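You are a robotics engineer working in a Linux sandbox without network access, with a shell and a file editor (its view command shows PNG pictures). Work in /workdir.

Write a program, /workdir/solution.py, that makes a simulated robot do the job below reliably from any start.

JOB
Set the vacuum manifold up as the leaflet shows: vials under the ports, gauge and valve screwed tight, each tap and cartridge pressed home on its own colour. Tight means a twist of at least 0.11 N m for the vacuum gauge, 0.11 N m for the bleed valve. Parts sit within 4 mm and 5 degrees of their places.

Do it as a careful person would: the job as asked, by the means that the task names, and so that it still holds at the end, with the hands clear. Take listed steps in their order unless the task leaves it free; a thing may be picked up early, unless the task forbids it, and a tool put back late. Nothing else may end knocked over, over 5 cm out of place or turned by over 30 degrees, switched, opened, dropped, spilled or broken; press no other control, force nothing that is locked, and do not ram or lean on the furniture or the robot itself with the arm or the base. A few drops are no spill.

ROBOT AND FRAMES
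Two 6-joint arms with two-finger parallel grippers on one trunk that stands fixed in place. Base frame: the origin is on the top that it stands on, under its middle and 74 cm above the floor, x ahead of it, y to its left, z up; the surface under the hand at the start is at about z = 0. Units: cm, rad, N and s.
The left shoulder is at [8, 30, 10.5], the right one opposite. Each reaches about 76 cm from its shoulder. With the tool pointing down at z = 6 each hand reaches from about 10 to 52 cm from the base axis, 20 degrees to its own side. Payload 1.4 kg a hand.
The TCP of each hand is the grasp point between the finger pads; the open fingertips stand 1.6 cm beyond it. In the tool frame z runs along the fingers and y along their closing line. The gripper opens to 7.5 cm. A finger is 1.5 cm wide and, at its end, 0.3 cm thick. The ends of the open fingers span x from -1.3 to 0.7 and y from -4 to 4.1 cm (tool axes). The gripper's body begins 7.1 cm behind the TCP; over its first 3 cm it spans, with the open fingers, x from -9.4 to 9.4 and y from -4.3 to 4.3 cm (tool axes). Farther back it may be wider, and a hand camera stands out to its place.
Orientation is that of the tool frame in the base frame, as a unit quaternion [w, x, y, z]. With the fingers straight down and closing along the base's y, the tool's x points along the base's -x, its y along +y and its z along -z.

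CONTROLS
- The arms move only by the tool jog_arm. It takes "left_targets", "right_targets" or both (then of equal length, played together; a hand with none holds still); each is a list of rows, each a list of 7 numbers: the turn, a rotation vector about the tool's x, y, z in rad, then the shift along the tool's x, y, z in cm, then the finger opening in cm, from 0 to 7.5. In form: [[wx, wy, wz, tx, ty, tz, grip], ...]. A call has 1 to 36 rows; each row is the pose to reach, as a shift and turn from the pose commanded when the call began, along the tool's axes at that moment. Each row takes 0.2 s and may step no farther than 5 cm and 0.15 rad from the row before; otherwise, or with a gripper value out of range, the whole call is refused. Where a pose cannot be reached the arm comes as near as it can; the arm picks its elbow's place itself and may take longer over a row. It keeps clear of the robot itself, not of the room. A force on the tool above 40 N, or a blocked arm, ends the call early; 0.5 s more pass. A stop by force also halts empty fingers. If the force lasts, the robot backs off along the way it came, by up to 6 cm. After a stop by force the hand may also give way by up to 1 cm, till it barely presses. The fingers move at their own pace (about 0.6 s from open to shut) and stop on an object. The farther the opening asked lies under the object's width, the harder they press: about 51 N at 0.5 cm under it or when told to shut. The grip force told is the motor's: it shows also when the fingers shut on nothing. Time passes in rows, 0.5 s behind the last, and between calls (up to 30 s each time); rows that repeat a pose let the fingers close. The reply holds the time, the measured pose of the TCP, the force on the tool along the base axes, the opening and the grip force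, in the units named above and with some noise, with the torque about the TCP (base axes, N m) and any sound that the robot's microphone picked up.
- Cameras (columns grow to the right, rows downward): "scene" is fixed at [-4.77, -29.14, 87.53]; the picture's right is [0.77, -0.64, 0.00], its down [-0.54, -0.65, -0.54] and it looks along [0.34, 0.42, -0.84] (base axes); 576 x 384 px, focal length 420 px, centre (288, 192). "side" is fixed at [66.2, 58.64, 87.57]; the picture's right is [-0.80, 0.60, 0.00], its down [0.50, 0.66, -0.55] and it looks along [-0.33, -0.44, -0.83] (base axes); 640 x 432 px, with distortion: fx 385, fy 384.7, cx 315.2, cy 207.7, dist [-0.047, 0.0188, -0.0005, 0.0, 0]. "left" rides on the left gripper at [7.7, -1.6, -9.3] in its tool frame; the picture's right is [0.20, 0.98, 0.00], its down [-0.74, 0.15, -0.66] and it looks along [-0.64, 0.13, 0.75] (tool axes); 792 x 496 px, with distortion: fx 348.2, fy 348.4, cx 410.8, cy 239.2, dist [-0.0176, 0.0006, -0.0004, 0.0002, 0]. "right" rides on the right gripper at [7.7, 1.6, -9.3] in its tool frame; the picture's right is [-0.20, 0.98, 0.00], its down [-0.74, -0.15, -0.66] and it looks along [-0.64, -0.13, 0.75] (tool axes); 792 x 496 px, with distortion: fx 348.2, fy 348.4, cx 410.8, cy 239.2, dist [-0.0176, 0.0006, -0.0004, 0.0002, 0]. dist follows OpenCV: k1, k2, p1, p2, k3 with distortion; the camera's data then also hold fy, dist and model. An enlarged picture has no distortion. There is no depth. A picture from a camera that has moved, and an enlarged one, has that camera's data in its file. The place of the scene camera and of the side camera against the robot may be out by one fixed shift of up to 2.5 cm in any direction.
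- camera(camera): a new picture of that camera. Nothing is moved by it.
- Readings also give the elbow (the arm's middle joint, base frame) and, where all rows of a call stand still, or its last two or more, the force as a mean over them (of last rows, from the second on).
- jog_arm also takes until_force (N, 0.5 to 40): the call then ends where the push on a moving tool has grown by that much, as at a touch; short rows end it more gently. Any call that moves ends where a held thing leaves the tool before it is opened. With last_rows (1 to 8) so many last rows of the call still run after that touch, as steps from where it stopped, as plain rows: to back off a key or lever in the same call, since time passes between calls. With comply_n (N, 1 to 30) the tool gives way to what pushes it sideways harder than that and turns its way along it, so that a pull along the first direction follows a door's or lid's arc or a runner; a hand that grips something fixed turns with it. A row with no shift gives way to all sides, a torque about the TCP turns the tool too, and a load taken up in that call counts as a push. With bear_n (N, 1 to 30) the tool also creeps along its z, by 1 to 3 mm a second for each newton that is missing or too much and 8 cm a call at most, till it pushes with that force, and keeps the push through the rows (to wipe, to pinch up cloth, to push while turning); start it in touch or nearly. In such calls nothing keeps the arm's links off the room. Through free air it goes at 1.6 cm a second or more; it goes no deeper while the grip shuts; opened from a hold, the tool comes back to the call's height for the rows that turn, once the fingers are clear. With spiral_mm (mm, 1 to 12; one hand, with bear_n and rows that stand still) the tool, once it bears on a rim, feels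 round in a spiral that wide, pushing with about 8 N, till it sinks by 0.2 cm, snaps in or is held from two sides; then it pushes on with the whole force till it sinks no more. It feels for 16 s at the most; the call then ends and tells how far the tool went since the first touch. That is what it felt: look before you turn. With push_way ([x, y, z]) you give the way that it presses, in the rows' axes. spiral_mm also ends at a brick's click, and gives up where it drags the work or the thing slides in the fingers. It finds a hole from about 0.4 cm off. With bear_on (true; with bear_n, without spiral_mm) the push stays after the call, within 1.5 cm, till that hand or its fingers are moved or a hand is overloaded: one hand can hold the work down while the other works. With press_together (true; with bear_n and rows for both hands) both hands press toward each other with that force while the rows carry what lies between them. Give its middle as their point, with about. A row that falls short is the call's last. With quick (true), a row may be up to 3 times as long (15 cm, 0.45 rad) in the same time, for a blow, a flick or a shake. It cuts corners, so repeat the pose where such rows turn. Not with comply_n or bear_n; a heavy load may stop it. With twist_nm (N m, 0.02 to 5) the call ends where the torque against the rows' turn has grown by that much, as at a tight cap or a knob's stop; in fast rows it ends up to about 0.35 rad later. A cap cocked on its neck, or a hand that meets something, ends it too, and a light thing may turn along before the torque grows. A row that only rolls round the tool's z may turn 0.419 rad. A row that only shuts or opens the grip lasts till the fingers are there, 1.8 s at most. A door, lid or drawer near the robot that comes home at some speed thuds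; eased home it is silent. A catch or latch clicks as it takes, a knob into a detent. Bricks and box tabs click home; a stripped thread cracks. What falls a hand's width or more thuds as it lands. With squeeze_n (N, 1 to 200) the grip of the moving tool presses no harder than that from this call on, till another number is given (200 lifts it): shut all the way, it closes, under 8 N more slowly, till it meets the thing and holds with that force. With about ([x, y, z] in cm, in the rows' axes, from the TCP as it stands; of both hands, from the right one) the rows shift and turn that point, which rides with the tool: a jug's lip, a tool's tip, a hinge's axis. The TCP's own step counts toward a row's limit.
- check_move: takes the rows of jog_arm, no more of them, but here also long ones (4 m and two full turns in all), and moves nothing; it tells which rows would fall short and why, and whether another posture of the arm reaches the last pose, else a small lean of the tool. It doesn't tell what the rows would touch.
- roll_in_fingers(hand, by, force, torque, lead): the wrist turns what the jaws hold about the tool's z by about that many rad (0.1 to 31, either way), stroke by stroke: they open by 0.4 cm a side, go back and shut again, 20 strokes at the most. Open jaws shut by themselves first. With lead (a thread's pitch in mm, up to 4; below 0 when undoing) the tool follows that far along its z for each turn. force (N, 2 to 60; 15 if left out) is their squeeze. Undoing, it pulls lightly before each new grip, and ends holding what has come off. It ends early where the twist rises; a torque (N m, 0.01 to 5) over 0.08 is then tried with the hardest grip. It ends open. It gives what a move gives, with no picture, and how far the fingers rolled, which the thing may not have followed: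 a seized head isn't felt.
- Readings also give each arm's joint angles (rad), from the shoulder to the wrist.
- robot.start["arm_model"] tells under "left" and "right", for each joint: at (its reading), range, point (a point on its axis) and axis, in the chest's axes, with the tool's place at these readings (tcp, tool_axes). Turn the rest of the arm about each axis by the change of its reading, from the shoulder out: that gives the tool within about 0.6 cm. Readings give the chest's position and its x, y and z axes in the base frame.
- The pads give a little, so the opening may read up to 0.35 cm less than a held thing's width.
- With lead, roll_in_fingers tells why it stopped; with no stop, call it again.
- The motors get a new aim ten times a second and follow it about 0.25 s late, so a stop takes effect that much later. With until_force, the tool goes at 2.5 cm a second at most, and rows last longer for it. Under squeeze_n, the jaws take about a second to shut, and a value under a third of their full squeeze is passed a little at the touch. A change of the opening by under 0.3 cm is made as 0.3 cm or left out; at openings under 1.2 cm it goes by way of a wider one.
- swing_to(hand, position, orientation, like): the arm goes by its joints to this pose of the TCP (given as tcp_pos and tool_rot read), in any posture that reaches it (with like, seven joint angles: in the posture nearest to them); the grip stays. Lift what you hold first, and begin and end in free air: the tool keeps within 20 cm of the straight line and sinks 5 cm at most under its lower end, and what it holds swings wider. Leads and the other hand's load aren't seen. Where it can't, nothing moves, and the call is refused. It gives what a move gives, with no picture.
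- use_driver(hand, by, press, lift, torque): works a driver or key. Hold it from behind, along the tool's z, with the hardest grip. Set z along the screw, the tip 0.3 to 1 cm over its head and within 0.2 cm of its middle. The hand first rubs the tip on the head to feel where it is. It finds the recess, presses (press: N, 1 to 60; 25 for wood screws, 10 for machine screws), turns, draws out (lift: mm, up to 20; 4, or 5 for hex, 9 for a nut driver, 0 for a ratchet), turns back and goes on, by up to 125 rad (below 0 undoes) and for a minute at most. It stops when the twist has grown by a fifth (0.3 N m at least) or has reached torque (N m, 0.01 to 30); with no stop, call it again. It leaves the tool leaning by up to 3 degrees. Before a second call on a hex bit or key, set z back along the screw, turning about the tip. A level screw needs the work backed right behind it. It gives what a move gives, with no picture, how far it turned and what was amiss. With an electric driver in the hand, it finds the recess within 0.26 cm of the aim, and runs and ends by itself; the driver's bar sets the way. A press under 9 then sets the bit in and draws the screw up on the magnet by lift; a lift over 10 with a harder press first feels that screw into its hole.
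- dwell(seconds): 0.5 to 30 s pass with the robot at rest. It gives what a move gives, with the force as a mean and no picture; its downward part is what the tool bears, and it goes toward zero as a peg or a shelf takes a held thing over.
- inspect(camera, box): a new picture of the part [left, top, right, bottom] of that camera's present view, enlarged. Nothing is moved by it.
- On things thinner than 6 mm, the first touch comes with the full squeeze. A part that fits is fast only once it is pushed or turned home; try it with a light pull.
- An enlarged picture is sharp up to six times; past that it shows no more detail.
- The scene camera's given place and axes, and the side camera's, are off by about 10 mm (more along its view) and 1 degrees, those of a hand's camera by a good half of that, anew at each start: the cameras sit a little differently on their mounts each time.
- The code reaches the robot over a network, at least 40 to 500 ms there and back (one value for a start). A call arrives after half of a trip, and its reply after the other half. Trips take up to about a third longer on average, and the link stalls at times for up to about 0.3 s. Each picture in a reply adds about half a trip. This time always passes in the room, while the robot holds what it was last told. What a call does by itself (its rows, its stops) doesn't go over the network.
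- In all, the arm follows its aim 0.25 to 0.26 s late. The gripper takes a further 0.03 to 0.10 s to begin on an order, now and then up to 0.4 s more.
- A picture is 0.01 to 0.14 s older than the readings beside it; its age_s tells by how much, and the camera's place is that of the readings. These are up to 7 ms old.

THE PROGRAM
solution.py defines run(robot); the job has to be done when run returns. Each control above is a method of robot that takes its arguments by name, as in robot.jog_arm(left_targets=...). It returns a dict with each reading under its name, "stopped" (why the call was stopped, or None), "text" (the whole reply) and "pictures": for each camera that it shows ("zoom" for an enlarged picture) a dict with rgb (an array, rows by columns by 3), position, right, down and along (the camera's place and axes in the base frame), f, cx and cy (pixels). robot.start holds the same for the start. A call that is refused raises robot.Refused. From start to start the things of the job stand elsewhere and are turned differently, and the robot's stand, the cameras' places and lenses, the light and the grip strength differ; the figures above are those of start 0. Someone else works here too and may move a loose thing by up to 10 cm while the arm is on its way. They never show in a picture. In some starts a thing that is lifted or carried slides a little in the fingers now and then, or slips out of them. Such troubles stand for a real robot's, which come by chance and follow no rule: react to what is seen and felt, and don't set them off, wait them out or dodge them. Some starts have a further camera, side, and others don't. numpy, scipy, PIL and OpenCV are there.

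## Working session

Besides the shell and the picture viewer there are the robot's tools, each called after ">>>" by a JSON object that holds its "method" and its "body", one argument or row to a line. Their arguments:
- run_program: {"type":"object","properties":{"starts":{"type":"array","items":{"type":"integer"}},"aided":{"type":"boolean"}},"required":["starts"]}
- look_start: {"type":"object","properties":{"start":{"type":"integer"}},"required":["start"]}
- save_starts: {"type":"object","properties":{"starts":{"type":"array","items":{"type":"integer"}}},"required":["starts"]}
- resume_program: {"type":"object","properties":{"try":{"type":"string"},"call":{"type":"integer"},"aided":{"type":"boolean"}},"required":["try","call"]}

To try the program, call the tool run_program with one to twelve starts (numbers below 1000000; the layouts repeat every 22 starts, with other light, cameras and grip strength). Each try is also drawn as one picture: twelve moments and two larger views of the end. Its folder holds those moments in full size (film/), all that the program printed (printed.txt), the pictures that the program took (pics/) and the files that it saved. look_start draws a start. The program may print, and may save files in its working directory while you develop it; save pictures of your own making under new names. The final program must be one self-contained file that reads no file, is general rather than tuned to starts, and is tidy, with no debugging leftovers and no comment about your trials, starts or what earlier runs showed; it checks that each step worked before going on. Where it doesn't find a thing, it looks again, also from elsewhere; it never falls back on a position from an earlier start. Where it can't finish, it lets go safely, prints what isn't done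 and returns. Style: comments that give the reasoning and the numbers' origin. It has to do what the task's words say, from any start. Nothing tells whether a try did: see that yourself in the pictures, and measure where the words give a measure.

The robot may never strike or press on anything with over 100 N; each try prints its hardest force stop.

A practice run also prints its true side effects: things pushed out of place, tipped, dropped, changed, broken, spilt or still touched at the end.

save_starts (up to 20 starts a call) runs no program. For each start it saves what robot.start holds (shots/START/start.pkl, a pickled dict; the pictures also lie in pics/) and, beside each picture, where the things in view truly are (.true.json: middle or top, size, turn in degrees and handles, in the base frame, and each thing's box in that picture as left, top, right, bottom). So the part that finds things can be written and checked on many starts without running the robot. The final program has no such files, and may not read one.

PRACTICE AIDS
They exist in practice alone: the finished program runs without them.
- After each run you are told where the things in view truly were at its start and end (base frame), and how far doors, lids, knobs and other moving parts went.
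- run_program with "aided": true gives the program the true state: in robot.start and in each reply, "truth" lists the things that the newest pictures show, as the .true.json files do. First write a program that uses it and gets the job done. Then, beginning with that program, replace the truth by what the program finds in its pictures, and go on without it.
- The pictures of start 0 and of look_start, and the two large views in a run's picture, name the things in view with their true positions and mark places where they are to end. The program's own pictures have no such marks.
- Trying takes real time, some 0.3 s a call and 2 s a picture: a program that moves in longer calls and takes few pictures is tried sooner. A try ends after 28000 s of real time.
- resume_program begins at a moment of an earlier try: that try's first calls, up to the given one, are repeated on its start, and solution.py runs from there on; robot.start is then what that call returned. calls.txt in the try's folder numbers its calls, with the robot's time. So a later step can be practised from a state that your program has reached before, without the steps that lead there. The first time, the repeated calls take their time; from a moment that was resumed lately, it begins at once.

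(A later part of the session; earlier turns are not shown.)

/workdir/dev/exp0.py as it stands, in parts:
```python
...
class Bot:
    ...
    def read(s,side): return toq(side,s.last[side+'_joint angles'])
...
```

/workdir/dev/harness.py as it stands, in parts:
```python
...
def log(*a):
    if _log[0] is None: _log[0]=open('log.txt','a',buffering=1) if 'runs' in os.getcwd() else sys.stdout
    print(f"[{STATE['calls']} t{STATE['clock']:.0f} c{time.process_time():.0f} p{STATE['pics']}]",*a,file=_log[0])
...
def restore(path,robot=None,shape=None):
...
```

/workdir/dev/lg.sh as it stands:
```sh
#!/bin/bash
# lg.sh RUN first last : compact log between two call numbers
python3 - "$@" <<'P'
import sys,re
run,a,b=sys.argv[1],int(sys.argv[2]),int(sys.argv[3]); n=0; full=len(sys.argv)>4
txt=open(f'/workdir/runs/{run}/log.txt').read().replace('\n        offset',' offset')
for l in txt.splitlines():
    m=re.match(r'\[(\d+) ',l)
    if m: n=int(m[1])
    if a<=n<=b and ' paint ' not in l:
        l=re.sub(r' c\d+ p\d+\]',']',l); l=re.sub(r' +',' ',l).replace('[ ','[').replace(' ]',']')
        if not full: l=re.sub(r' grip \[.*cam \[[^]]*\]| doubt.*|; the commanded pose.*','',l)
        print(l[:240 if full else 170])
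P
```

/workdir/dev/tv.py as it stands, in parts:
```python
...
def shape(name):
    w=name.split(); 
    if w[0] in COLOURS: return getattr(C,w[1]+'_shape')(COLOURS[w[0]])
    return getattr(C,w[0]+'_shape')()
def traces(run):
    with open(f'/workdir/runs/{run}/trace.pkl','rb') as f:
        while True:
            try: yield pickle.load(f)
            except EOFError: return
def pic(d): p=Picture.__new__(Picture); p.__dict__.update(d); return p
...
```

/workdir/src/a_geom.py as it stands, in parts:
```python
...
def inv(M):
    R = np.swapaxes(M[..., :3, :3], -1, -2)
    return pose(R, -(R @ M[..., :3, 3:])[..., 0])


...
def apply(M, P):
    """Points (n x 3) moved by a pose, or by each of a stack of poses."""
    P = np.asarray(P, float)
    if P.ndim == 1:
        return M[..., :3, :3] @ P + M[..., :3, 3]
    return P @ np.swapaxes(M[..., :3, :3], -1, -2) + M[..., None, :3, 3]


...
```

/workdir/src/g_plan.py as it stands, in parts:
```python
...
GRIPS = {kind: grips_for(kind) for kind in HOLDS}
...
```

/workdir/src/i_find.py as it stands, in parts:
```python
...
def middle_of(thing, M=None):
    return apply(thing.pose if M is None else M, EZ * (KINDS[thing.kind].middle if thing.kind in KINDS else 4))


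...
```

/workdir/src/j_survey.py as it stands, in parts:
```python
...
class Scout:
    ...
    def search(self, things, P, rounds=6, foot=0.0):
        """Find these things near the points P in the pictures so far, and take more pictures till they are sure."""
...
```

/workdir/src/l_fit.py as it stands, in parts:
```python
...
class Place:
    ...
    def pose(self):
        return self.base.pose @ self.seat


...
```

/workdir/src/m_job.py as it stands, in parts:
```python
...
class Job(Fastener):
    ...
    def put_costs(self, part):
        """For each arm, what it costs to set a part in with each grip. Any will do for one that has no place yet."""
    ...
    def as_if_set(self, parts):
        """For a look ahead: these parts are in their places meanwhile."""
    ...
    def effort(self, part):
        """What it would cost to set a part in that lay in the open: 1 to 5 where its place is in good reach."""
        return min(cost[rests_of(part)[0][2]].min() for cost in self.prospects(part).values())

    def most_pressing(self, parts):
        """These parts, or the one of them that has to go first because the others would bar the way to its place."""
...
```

View /workdir/runs/016_start62/film.png

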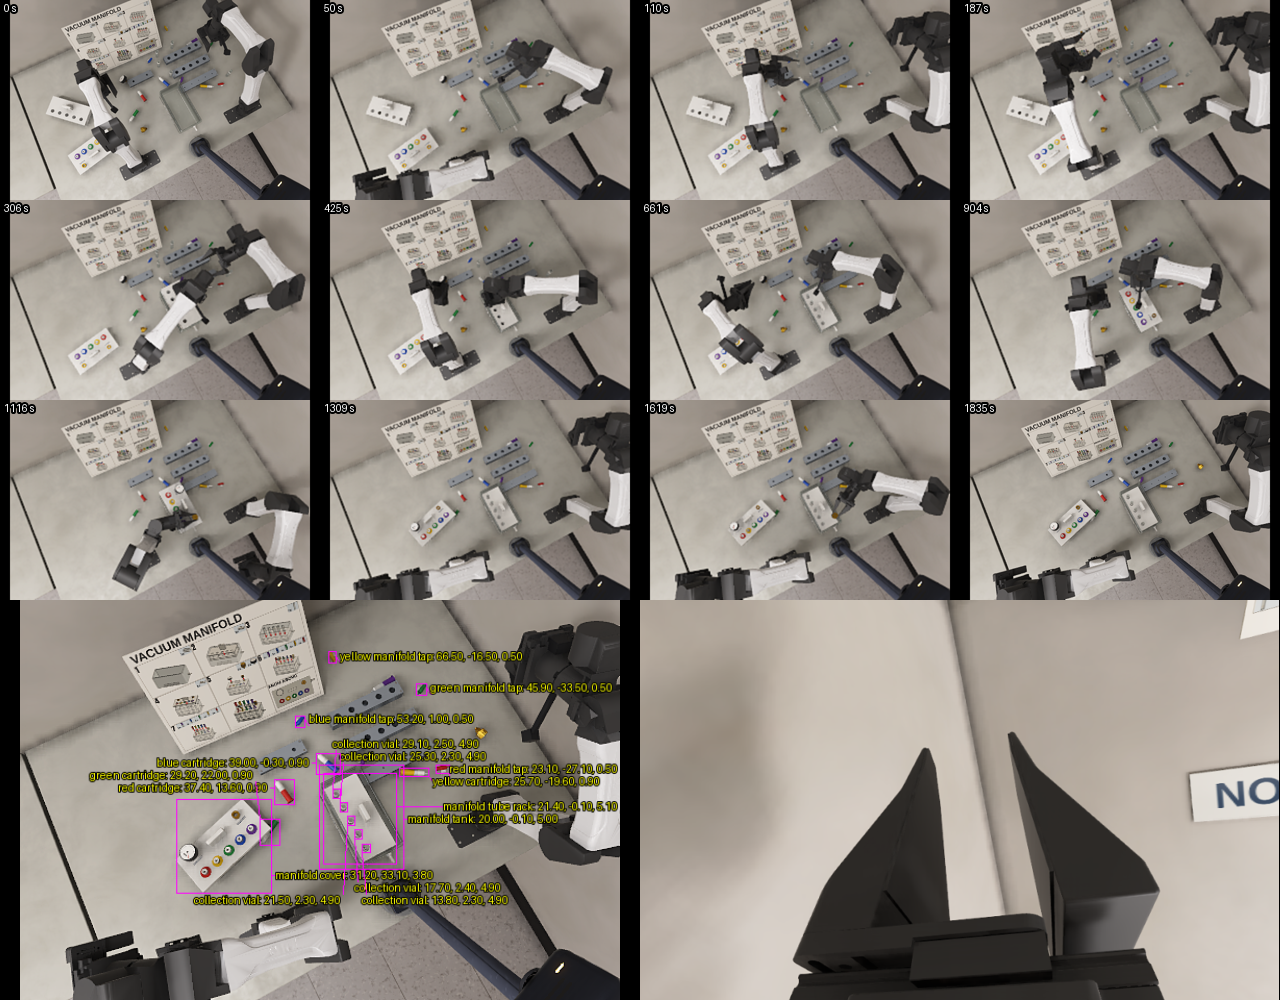

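```bash
cd /workdir/dev; cat > t1.py <<'E'
from sv import *
for n in range(22):
    S=restore(f'/workdir/dev/sv/{n}.pkl'); T=S.world.things
    print(n,[(k,round(float(T[k].pose[2,2]),2),round(float(middle_of(T[k])[2]),2),round(T[k].score,2)) for k in('gauge','valve') if T[k].pose is not None])
E
python t1.py; cd ../runs; for d in 01[3-6]_start*; do python3 - $d <<'E'
import sys,re
d=sys.argv[1]
try: txt=open(d+'/log.txt').read().replace('\n        offset',' offset').splitlines()
except: sys.exit()
if not d.startswith('016'): sys.exit()
cur=None;o=[]
for i,l in enumerate(txt):
    m=re.search(r'take (gauge|valve|\w+ \w+|\w+) (left|right) slant (\d+)',l)
    if m: cur=m[1]; sl=m[3]
    if cur in('gauge','valve') and ' peck ' in l:
        left=re.search(r'left \[([^]]*)\]',l)[1].split(); nx=txt[i+1]
        off=re.search(r'offset \[([^]]*)\]',nx); sc=re.search(r'part \[([^]]*)\]',nx)
        if off:
            v=[float(x) for x in off[1].split()]
            o.append(f"{cur[0]}{sl} z{left[2]} h{v[2]} a{(v[0]**2+v[1]**2)**.5:.2f} s{'/'.join(sc[1].split())}"+(' IN' if 'turned' in txt[i+2] else ''))
print(d[-2:],' | '.join(o[:9]))
E
done
```

```text
0 [('gauge', 0.72, 1.93, np.float64(0.55)), ('valve', 0.01, 1.21, np.float64(0.72))]
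1 [('gauge', 1.0, 2.42, np.float64(0.71)), ('valve', -0.01, 1.21, np.float64(0.7))]
2 [('gauge', 1.0, 2.39, np.float64(0.7)), ('valve', -0.01, 1.19, np.float64(0.67))]
3 [('gauge', 1.0, 2.47, np.float64(0.55)), ('valve', 0.01, 1.15, np.float64(0.59))]
4 [('gauge', 1.0, 2.4, np.float64(0.52)), ('valve', 0.01, 1.07, np.float64(0.65))]
5 [('gauge', -0.0, 2.09, np.float64(0.79)), ('valve', 0.0, 1.15, np.float64(0.74))]
6 [('gauge', 1.0, 2.46, np.float64(0.58)), ('valve', -0.01, 1.21, np.float64(0.65))]
7 [('gauge', 1.0, 2.47, np.float64(0.62)), ('valve', -0.0, 1.11, np.float64(0.82))]
8 [('gauge', 1.0, 2.42, np.float64(0.58)), ('valve', 0.01, 1.15, np.float64(0.74))]
9 [('gauge', 1.0, 2.42, np.float64(0.69)), ('valve', 0.01, 1.21, np.float64(0.76))]
10 [('gauge', 1.0, 2.38, np.float64(0.6)), ('valve', -0.01, 1.23, np.float64(0.6))]
11 [('gauge', 1.0, 2.33, np.float64(0.68)), ('valve', -0.01, 1.19, np.float64(0.74))]
12 [('gauge', 1.0, 2.37, np.float64(0.61)), ('valve', -0.0, 1.21, np.float64(0.62))]
13 [('gauge', 1.0, 2.46, np.float64(0.64)), ('valve', -1.0, 1.26, np.float64(0.61))]
14 [('gauge', 0.71, 1.92, np.float64(0.57)), ('valve', -0.0, 1.24, np.float64(0.62))]
15 [('gauge', 1.0, 2.31, np.float64(0.6)), ('valve', -0.02, 0.92, np.float64(0.73))]
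16 [('gauge', 1.0, 2.4, np.float64(0.79)), ('valve', -0.01, 1.24, np.float64(0.67))]
17 [('gauge', 0.72, 1.98, np.float64(0.6)), ('valve', -0.01, 1.15, np.float64(0.74))]
18 [('gauge', 0.72, 1.99, np.float64(0.58)), ('valve', -0.02, 1.12, np.float64(0.67))]
19 [('gauge', 1.0, 2.61, np.float64(0.64)), ('valve', -0.02, 1.23, np.float64(0.7))]
20 [('gauge', 1.0, 2.34, np.float64(0.72)), ('valve', -0.02, 1.17, np.float64(0.72))]
21 [('gauge', 1.0, 2.54, np.float64(0.72)), ('valve', 0.01, 1.17, np.float64(0.62))]
56 g30 z0.43 h0.36 a0.02 s0.84/0.84 IN | v30 z0.02 h0.14 a1.32 s0.55/0.56 | v30 z0.21 h0.48 a0.37 s0.85/0.76 | v30 z0.43 h0.49 a0.13 s0.43/0. | v30 z0.56 h0.59 a0.24 s0.44/0.33 | v30 z0.37 h0.48 a0.20 s0.85/0.52 | v30 z0.26 h-0.82 a0.35 s0./0.48 | v30 z-0.32 h-0.38 a0.28 s0./0.35 | v30 z-0.3 h-0.4 a0.23 s0./0.33
57 
58 g55 z0.24 h0.31 a0.02 s0.93/0.64 IN | v48 z0.44 h0.42 a0.05 s0.85/0.79 IN
59 g20 z0.37 h0.42 a0.01 s0.92/0.85 IN | v48 z0.48 h0.4 a0.12 s0.98/0.74 IN
60 g20 z0.37 h0.38 a0.02 s0.93/0.9 IN | v55 z0.48 h0.45 a0.04 s0.86/0.72 IN
61 g48 z0.39 h0.33 a0.04 s0.96/0.84 IN | v42 z0.33 h0.34 a0.04 s0.98/0.6 IN
62 g55 z0.47 h0.47 a0.43 s0.61/0.69 | g55 z0.39 h0.44 a0.28 s0.65/0.58 | g55 z0.22 h0.35 a0.05 s0.66/0.73 IN | v55 z0.33 h0.45 a0.23 s0./0.73 | v55 z0.26 h0.32 a0.39 s0./0.7 | v55 z0.36 h0.48 a0.26 s0./0.7 | v55 z0.31 h0.27 a0.24 s0./0.61 | v55 z0.27 h0.43 a0.40 s0./0.68 | v55 z0.31 h0.29 a0.38 s0./0.7
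63 g30 z0.26 h0.33 a0.01 s0.78/0.65 IN | v48 z0.38 h0.38 a0.04 s1./0.79 IN
64 g30 z0.55 h0.31 a0.08 s0.99/0.65 IN | v48 z0.44 h0.44 a0.03 s0.91/0.77 IN
65 
66 g55 z0.41 h0.41 a0.08 s0.63/0.98 IN | v42 z0.45 h0.41 a0.03 s0.88/0.76 IN
```

```bash
cd /workdir/dev; rm -f ../v/*.png; python tv.py 016_start62 441,442,448,449,539,540 3; python - <<'E'
import cv2,glob
f=sorted(glob.glob('/workdir/runs/016_start56/film/*'))
print(f[-3:])
E
```

```text
['/workdir/runs/016_start56/film/09_1238s.png', '/workdir/runs/016_start56/film/10_1455s.png', '/workdir/runs/016_start56/film/11_1631s.png']
```

View /workdir/v/a.png

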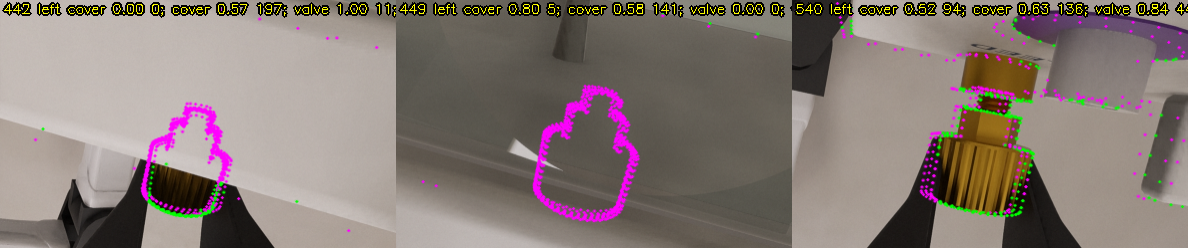

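```bash
cd /workdir; python - <<'E'
import cv2
a=cv2.imread('/workdir/runs/016_start56/film/11_1631s.png'); print(a.shape)
h,w=a.shape[:2]; x,y=int(w*.315),int(h*.345)
c=a[y-20:y+20,x-25:x+25]; cv2.imwrite('v/b.png',cv2.resize(c,None,fx=10,fy=10,interpolation=cv2.INTER_CUBIC))
E
ls runs/016_start62/pics | sed -n 118,126p; grep -n "^44[12]\|^ *44[12]" runs/016_start62/calls.txt | cut -c1-200
```

```text
(400, 640, 3)
188_zoom.png
189_zoom.json
189_zoom.png
202_zoom.json
202_zoom.png
203_zoom.json
203_zoom.png
208_zoom.json
208_zoom.png
441:441 1050.8 s inspect
442:442 1051.3 s inspect
```

```bash
cd /workdir/dev; cat > t2.py <<'E'
from tv import *
from m_job import *
S=restore('/workdir/runs/016_start62/s436.pkl') if os.path.exists('/workdir/runs/016_start62/s436.pkl') else None
print([f for f in os.listdir('/workdir/runs/016_start62') if f.startswith('s4')])
for call,tag,d,items in traces('016_start62'):
    if call in (442,449,540) and tag.startswith('cover'):
        p=pic(d); C=items[0][1]
        print(call,p.side,tag,'cam in cover frame',apply(inv(C),p.pose[:3,3]).round(2),'look',(C[:3,:3].T@p.pose[:3,2]).round(2),'down',(C[:3,:3].T@p.pose[:3,1]).round(2))
E
python t2.py; sed -n 100,135p ../src/c_shapes.py
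```

```text
['s425.pkl', 's436.pkl', 's499.pkl']
442 left cover 0.00 0 cam in cover frame [ 6.95 -7.67  2.27] look [0.07 0.87 0.48] down [-0.28 -0.45  0.85]
442 right cover 0.57 197 cam in cover frame [39.66 22.08 11.3 ] look [-0.33 -0.75 -0.58] down [-0.13 -0.57  0.81]
449 left cover 0.80 5 cam in cover frame [ 6.58 -7.45  0.77] look [0.1  0.86 0.5 ] down [-0.26 -0.46  0.85]
449 right cover 0.58 141 cam in cover frame [39.78 22.22 11.79] look [-0.33 -0.74 -0.58] down [-0.14 -0.57  0.81]
540 left cover 0.52 94 cam in cover frame [11.04 -8.31  4.43] look [-0.27  0.94  0.19] down [-0.12 -0.23  0.96]
540 right cover 0.63 136 cam in cover frame [40.   21.54 11.41] look [-0.35 -0.73 -0.58] down [-0.15 -0.57  0.81]
COVER_UNDER, COVER_TOP, PORT_TOP, BOSS_TOP = 2.0, 3.2, 4.05, 4.1
RACK_FLOOR, VIAL_SEAT, RACK_TOP = 0.25, 0.43, 4.6


def cover_shape():
    x, y = span(11.22), span(5.72)
    grip, edges = handle(span(2.48), span(0.55, 1.8), (COVER_TOP, 6.15))
    solids = [box(x, y, (COVER_UNDER, COVER_TOP)), grip]
    edges = [edges, rectangle(x, y, COVER_TOP, 26, 13), rectangle(x, y, COVER_UNDER, 16, 8)]
    for port, colour in zip(PORTS, COLOURS.values()):
        solids.append(cone(COVER_TOP, PORT_TOP, 0.7, x=port[0], y=port[1]))
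        edges += [circle(*port, COVER_TOP, 1.36, 28, colour), circle(*port, PORT_TOP, 0.17, 8, DARK),
                  circle(*port, PORT_TOP, 0.71, 12, LIGHT)]
    for boss in BOSSES.values():
        solids.append(cone(COVER_TOP, BOSS_TOP, 1, x=boss[0], y=boss[1]))
        edges += [circle(*boss, BOSS_TOP, 0.99, 20), circle(*boss, COVER_TOP, 0.99, 20, BRASS),
                  circle(*boss, BOSS_TOP, 0.575, 12, DARK)]
    pins = [cone(0, COVER_UNDER, 0.15, 0.45, x=s * 10.07, y=t * 4.57) for s in (-1, 1) for t in (-1, 1)]
    return Shape(solids + pins, edges)


def rack_shape():
    x, y = span(10.36), span(4.87)
    grip, edges = handle(span(2.02), span(0.55, 1.28), (RACK_TOP, 8.77))
    edges = [edges, rectangle(x, y, RACK_TOP, 26, 13), rectangle(x, y, 1.25, 12, 6, LIGHT),
             rectangle(x, y, RACK_FLOOR, 12, 6, LIGHT)] + [circle(*hole, RACK_TOP, 0.82, 20, DARK) for hole in PORTS]
    return Shape([box(x, y, (z - 0.2, z)) for z in (RACK_TOP, 1.25, RACK_FLOOR)] + [grip], edges)


TANK_HALF, TANK_TOP, TANK_WALL, TANK_FLOOR = (11.22, 5.72), 10.0, 0.7, 0.7


def tank_shape(glass=True):
    """The hose barb points along x and the label is on the side toward -y. These two alone tell its ends apart."""
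    a, b = TANK_HALF
    to_barb = frame(EX, EZ, [a, 2.5, 2.9])
```

View /workdir/v/b.png

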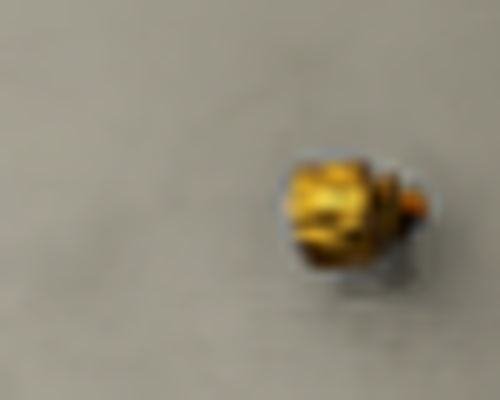

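```bash
cd /workdir/dev; grep -n "SET\|TROUBLE" ../runs/016_start60/log.txt | cut -c1-110 | tail -14; grep -n "yellow cartridge" ../runs/016_start60/log.txt | cut -c1-170
```

```text
194:[433 t856 c167 p122] SET gauge
236:[538 t1069 c170 p146] SET valve
259:[580 t1137 c173 p156] SET yellow tap
283:[618 t1205 c175 p166] SET blue tap
318:[667 t1321 c178 p179] TROUBLE the red tap does not sit in its place
332:[685 t1350 c180 p184] SET red tap
339:[710 t1387 c181 p185] TROUBLE the jaws do not get round the green tap
367:[754 t1470 c185 p196] SET green tap
373:[761 t1483 c185 p197] TROUBLE the jaws have not shut on the purple tap as they should
404:[812 t1576 c189 p210] SET purple tap
423:[842 t1632 c190 p218] SET red cartridge
442:[872 t1688 c193 p226] SET purple cartridge
464:[905 t1750 c195 p236] SET blue cartridge
494:[956 t1854 c198 p249] SET green cartridge
6:[67 t161 c27 p29] parts [('vial 4', 0.52), ('vial 5', 0.39), ('yellow cartridge', 0.52)] 3
495:[956 t1854 c198 p249] PLAN yellow cartridge 10.9
496:[958 t1858 c198 p250] take yellow cartridge right slant 120 width 0.4 open 2.2 askew 0 score 0.9 123 moved [0.34 0.13 0.  ] at [ 50.71 -10.25   0.95]
502:[981 t1886 c199 p251] stage yellow cartridge 40 cost 13.8 [ 56.5  -16.7    0.98] slope 0.04
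504:[986 t1899 c199 p252] PLAN yellow cartridge 11.6
505:[989 t1903 c199 p253] take yellow cartridge right slant 120 width 1.6 open 3.4 askew 0 score 0.91 111 moved [-0.15  0.48 -0.05] at [ 56.5  -16.7    0.98]
510:[996 t1913 c200 p254] stage yellow cartridge 40 cost 13.7 [ 56.5  -16.7    0.98] slope 0.04
512:[1001 t1923 c200 p255] PLAN yellow cartridge 14.6
513:[1004 t1928 c200 p256] take yellow cartridge right slant 120 width 1.6 open 3.4 askew 0 score 0.93 125 moved [ 0.16 -0.11 -0.04] at [ 56.5  -16.7    0.98]
518:[1010 t1937 c201 p257] stage yellow cartridge 40 cost 13.8 [ 56.5  -14.2    0.98] slope 0.04
520:[1015 t1947 c201 p258] PLAN yellow cartridge 17.6
521:[1018 t1952 c201 p259] take yellow cartridge right slant 120 width 1.6 open 3.4 askew 0 score 0.93 102 moved [-0.19  0.24 -0.06] at [ 56.5  -14.2    0.98]
526:[1023 t1960 c202 p260] stage yellow cartridge 40 cost 13.8 [ 59.   -16.7    0.98] slope 0.04
528:[1028 t1971 c202 p261] PLAN yellow cartridge 20.7
529:[1031 t1975 c202 p262] take yellow cartridge right slant 120 width 1.6 open 3.4 askew 0 score 0.95 124 moved [-0.09  0.06 -0.06] at [ 59.   -16.7    0.98]
534:[1037 t1984 c203 p263] stage yellow cartridge 40 cost 13.8 [ 59.   -16.7    0.98] slope 0.04
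536:[1042 t1993 c203 p264] PLAN yellow cartridge 23.7
537:[1045 t1997 c203 p265] take yellow cartridge right slant 120 width 1.6 open 3.4 askew 0 score 0.94 124 moved [ 0.1   0.19 -0.05] at [ 59.   -16.7    0.98]
542:[1053 t2008 c204 p266] stage yellow cartridge 40 cost 13.8 [ 59.   -19.2    0.98] slope 0.04
544:[1058 t2022 c204 p267] PLAN yellow cartridge 26.6
545:[1061 t2026 c204 p268] take yellow cartridge right slant 135 width 1.6 open 3.4 askew 0 score 0.93 123 moved [ 0.14 -0.13 -0.03] at [ 59.   -19.2    0.98]
550:[1066 t2034 c205 p269] stage yellow cartridge 40 cost 13.8 [ 59.   -26.7    0.98] slope 0.04
552:[1071 t2047 c205 p270] PLAN yellow cartridge 29.6
553:[1074 t2052 c205 p271] take yellow cartridge right slant 120 width 1.6 open 3.4 askew 0 score 0.92 129 moved [ 0.05  0.12 -0.02] at [ 59.   -26.7    0.98]
558:[1080 t2061 c205 p272] stage yellow cartridge 40 cost 13.7 [ 59.   -29.2    0.98] slope 0.04
560:[1085 t2071 c206 p273] PLAN yellow cartridge 32.6
561:[1088 t2075 c206 p274] take yellow cartridge right slant 120 width 1.6 open 3.4 askew 0 score 0.9 126 moved [ 0.13  0.02 -0.01] at [ 59.   -29.2    0.98]
566:[1094 t2084 c206 p275] stage yellow cartridge 40 cost 13.7 [ 56.5  -29.2    0.98] slope 0.04
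568:[1099 t2094 c207 p276] PLAN yellow cartridge 35.6
569:[1102 t2098 c207 p277] take yellow cartridge right slant 105 width 1.6 open 3.4 askew 0 score 0.94 127 moved [ 0.25 -0.1   0.02] at [ 56.5  -29.2    0.98]
574:[1111 t2110 c207 p278] stage yellow cartridge 40 cost 13.8 [ 56.5  -29.2    0.98] slope 0.04
576:[1116 t2120 c207 p279] PLAN yellow cartridge 38.6
577:[1119 t2124 c207 p280] take yellow cartridge right slant 105 width 1.6 open 3.4 askew 0 score 0.93 126 moved [0.21 0.23 0.  ] at [ 56.5  -29.2    0.98]
582:[1126 t2134 c208 p281] stage yellow cartridge 40 cost 13.7 [ 56.5  -29.2    0.98] slope 0.04
584:[1131 t2144 c208 p282] PLAN yellow cartridge 41.6
585:[1134 t2148 c208 p283] take yellow cartridge right slant 105 width 1.6 open 3.4 askew 0 score 0.96 126 moved [0.   0.1  0.01] at [ 56.5  -29.2    0.98]
591:[1147 t2166 c209 p284] stage yellow cartridge 40 cost 13.8 [ 56.5  -29.2    0.98] slope 0.04
593:[1155 t2189 c209 p285] END ['yellow cartridge']
```

```bash
cd /workdir/dev; grep -n "SET\|TROUBLE" ../runs/016_start65/log.txt | cut -c1-110 | head -16; grep -n "missing" ../runs/016_start*/log.txt | cut -c1-150;  ./lg.sh 016_start65 250 420 | cut -c1-170 | head -50
```

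```text
33:[157 t417 c60 p64] SET rack
49:[186 t469 c62 p71] SET vial 1
65:[215 t517 c64 p78] SET vial 2
81:[247 t606 c179 p85] SET vial 3
97:[274 t642 c180 p92] SET vial 4
101:[322 t767 c189 p112] TROUBLE the vial 5 was not found
107:[352 t846 c195 p125] TROUBLE the vial 5 is not where it was seen
110:[362 t870 c198 p130] TROUBLE no grip on the vial 5
121:[400 t964 c201 p142] TROUBLE the jaws do not get round the blue tap
128:[413 t986 c202 p143] TROUBLE the jaws do not get round the blue tap
135:[441 t1024 c202 p144] TROUBLE the jaws do not get round the blue tap
142:[464 t1058 c203 p145] TROUBLE the jaws do not get round the blue tap
153:[507 t1121 c204 p148] TROUBLE no grip on the vial 5
160:[584 t1348 c221 p179] TROUBLE the vial 5 was not found
167:[651 t1526 c236 p209] TROUBLE the vial 5 was not found
174:[710 t1685 c252 p235] TROUBLE the vial 5 was not found
../runs/016_start56/log.txt:9:[83 t258 c48 p36] missing ['unseen']
../runs/016_start57/log.txt:8:[69 t188 c40 p32] missing ['unseen']
../runs/016_start58/log.txt:7:[70 t157 c35 p30] missing ['unseen']
../runs/016_start59/log.txt:9:[77 t217 c43 p35] missing ['unseen']
../runs/016_start60/log.txt:8:[75 t198 c37 p33] missing ['unseen']
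../runs/016_start61/log.txt:7:[79 t226 c42 p34] missing ['unseen']
../runs/016_start62/log.txt:8:[81 t256 c44 p36] missing ['unseen']
../runs/016_start63/log.txt:7:[70 t200 c42 p32] missing ['unseen']
../runs/016_start64/log.txt:7:[72 t249 c38 p31] missing ['unseen']
../runs/016_start65/log.txt:12:[126 t359 c59 p56] missing ['unseen', 'vial 5']
../runs/016_start66/log.txt:6:[69 t179 c31 p30] missing ['unseen']
[254 t617] close on [-0.04 -0.24 0.] [0.03 -0.14 -0.06] spare 0.9
[255 t619] opening 1.48 want 1.6
[257 t621] in hand 0.76 120 [0.1 0.6 -0.2 -0.11 0.03 -0.03] opening 1.48
[258 t625] post right stays 366 59 worth 1.35 far 34 up 0.39
[259 t625] in hand 0.76 119 [0.1 -0.2 -0.1 0.04 0.01 -0.07] opening 1.48
[262 t628] measure part [0.91 0.58] rack [0.63 0.8] offset [0.2 0.09 5.69] tilt [-0.8 0.7] yaw 108.6
[267 t635] peck 0 start [-0.02 0.12 -0.1] left [0.05 -0.05 3.02] force [2.6 -0.9 2.8]
[268 t636] sink 1.3 [0.01 -0.05 1.27] force [0.4 0.9 3.]
[269 t637] down [0.04 -0.05 0.4] force [4.1 -2.2 2.9]
[274 t642] measure part [0.8 0.56] rack [0.64 0.74] offset [-0.16 0.17 0.02] tilt [1.6 -2.3] yaw 108.7
[274 t642] SET vial 4
[299 t704] parts [('vial 5', None)] 2
[307 t720] parts [('vial 5', None)] 2
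[322 t767] parts [('vial 5', None)] 2
[322 t767] TROUBLE the vial 5 was not found
[343 t814] parts [('vial 5', None)] 2
[349 t836] parts [] 0
[349 t836] PLAN vial 5 14.2
[352 t846] take vial 5 left slant 90 width 1.6 open 2.1 askew 0 score 0.34 159 moved [2.53 1.63 0.5] at [17.49 9.39 9.19]
[352 t846] TROUBLE the vial 5 is not where it was seen
[358 t858] parts [('vial 5', None)] 2
[362 t870] parts [('vial 5', 0.43)] 1
[362 t870] TROUBLE no grip on the vial 5
[367 t891] parts [('vial 5', None)] 1
[367 t891] parts [('vial 5', None)] 1
[367 t891] parts [('vial 5', None)] 1
[388 t944] parts [] 0
[388 t944] PLAN blue tap 9.8
[390 t951] take blue tap right slant 61 width 1.12 open 2.9 askew 0 score 0.88 106 moved [-0.18 0.02 0.04] at [57.81 -15.44 0.63]
[395 t957] close on [0.03 0.02 0.34] [0.09 0.07 0.32] spare 0.9
[397 t960] close on [0.28 0.01 0.71] [0.28 0.01 0.71] spare 0.9
[399 t962] close on [0.14 0.06 0.59] [0.14 0.06 0.59] spare 0.9
[400 t964] TROUBLE the jaws do not get round the blue tap
[400 t964] PLAN blue tap 11.4
[404 t974] take blue tap right slant 61 width 1.12 open 2.3 askew 0 score 0.87 104 moved [0.05 -0.13 -0.] at [57.64 -15.42 0.67]
[406 t978] close on [0.16 0.03 0.75] [0.16 0.03 0.75] spare 0.6
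[410 t982] close on [0.05 0.1 0.73] [0.05 0.1 0.73] spare 0.6
[412 t985] close on [0.21 0.02 1.05] [0.21 0.02 1.05] spare 0.6
[413 t986] TROUBLE the jaws do not get round the blue tap
[413 t986] PLAN blue tap 11.5
[416 t996] take blue tap right slant 78 width 1.12 open 2.3 askew 0 score 0.86 106 moved [-0.04 0.11 -0.] at [57.69 -15.55 0.67]
```

```bash
cd /workdir/dev; ls ../runs/016_start60/ | grep "^s[89]" | tr '\n' ' '; cat > t3.py <<'E'
from sv import *
from m_job import *
import sys
for f in sys.argv[1:]:
    S=restore(f'/workdir/runs/016_start60/{f}.pkl')
    print(f,[t.name for t in S.built if t.kind=='cartridge'])
    parts=[c for c in S.cartridges if c not in S.built]
    for c in parts:
        pc=S.put_costs(c); g=GRIPS['cartridge']
        print(' ',c.name,'effort',round(S.effort(c),1),{a.side:(round(float(v.min()),1),round(np.degrees(g.slants[v.argmin()])),int(np.isfinite(v).sum())) for a,v in pc.items()},end=' ')
        with S.as_if_set(parts):
            pc=S.put_costs(c)
            print('crowded',round(S.effort(c),1),{a.side:(round(float(v.min()),1),round(np.degrees(g.slants[v.argmin()])),int(np.isfinite(v).sum())) for a,v in pc.items()})
    print([t.name for t in S.most_pressing(parts)])
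E
python t3.py s812 s842 s872 s905 s956
```

```text
s812.pkl s823.pkl s842.pkl s85.pkl s854.pkl s872.pkl s879.pkl s90.pkl s905.pkl s914.pkl s921.pkl s934.pkl s956.pkl s981.pkl s986.pkl s99.pkl s996.pkl s812 []
  red cartridge effort 1.8 {'left': (1.3, 42, 114), 'right': (4.3, 55, 42)} crowded 1.8 {'left': (1.3, 42, 114), 'right': (10.0, 78, 5)}
  yellow cartridge effort 1.5 {'left': (1.3, 42, 118), 'right': (2.6, 48, 71)} crowded 3.6 {'left': (1.3, 42, 98), 'right': (3.6, 55, 32)}
  green cartridge effort 1.5 {'left': (1.3, 42, 116), 'right': (1.9, 42, 70)} crowded 2.5 {'left': (1.3, 42, 104), 'right': (2.1, 42, 45)}
  blue cartridge effort 1.8 {'left': (1.3, 42, 117), 'right': (1.3, 48, 102)} crowded 2.5 {'left': (1.3, 42, 116), 'right': (1.9, 42, 91)}
  purple cartridge effort 1.5 {'left': (1.3, 42, 89), 'right': (1.3, 42, 107)} crowded 1.9 {'left': (1.3, 42, 83), 'right': (1.3, 42, 107)}
['red cartridge', 'yellow cartridge', 'green cartridge', 'blue cartridge', 'purple cartridge']
s842 ['red cartridge']
  yellow cartridge effort 2.3 {'left': (1.3, 42, 114), 'right': (2.7, 48, 70)} crowded 3.3 {'left': (1.3, 42, 88), 'right': (4.0, 48, 16)}
  green cartridge effort 2.0 {'left': (1.3, 42, 120), 'right': (2.1, 48, 69)} crowded 2.5 {'left': (1.3, 42, 114), 'right': (2.2, 42, 23)}
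  blue cartridge effort 1.9 {'left': (1.3, 42, 91), 'right': (1.3, 48, 101)} crowded 2.5 {'left': (1.3, 42, 85), 'right': (1.9, 42, 42)}
  purple cartridge effort 1.9 {'left': (1.3, 42, 123), 'right': (1.3, 42, 107)} crowded 1.9 {'left': (1.3, 42, 123), 'right': (1.3, 42, 107)}
['yellow cartridge', 'green cartridge', 'blue cartridge', 'purple cartridge']
s872 ['red cartridge', 'purple cartridge']
  yellow cartridge effort 2.1 {'left': (1.3, 42, 111), 'right': (2.8, 48, 70)} crowded 3.3 {'left': (1.3, 42, 60), 'right': (3.3, 61, 31)}
  green cartridge effort 2.3 {'left': (1.3, 42, 111), 'right': (2.0, 48, 77)} crowded 2.7 {'left': (1.3, 42, 103), 'right': (2.2, 42, 48)}
  blue cartridge effort 2.2 {'left': (1.3, 42, 122), 'right': (2.0, 42, 67)} crowded 2.2 {'left': (1.3, 42, 122), 'right': (2.0, 42, 67)}
['yellow cartridge', 'green cartridge', 'blue cartridge']
s905 ['red cartridge', 'purple cartridge', 'blue cartridge']
  yellow cartridge effort 2.0 {'left': (1.3, 42, 111), 'right': (2.8, 48, 60)} crowded 3.3 {'left': (1.3, 42, 60), 'right': (3.3, 61, 31)}
  green cartridge effort 2.5 {'left': (1.3, 42, 105), 'right': (2.2, 42, 45)} crowded 2.6 {'left': (1.3, 42, 104), 'right': (2.2, 42, 45)}
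['yellow cartridge', 'green cartridge']
s956 ['red cartridge', 'purple cartridge', 'blue cartridge', 'green cartridge']
  yellow cartridge effort 2.9 {'left': (1.3, 42, 58), 'right': (3.7, 48, 8)} crowded 2.9 {'left': (1.3, 42, 58), 'right': (3.7, 48, 8)}
['yellow cartridge']
```

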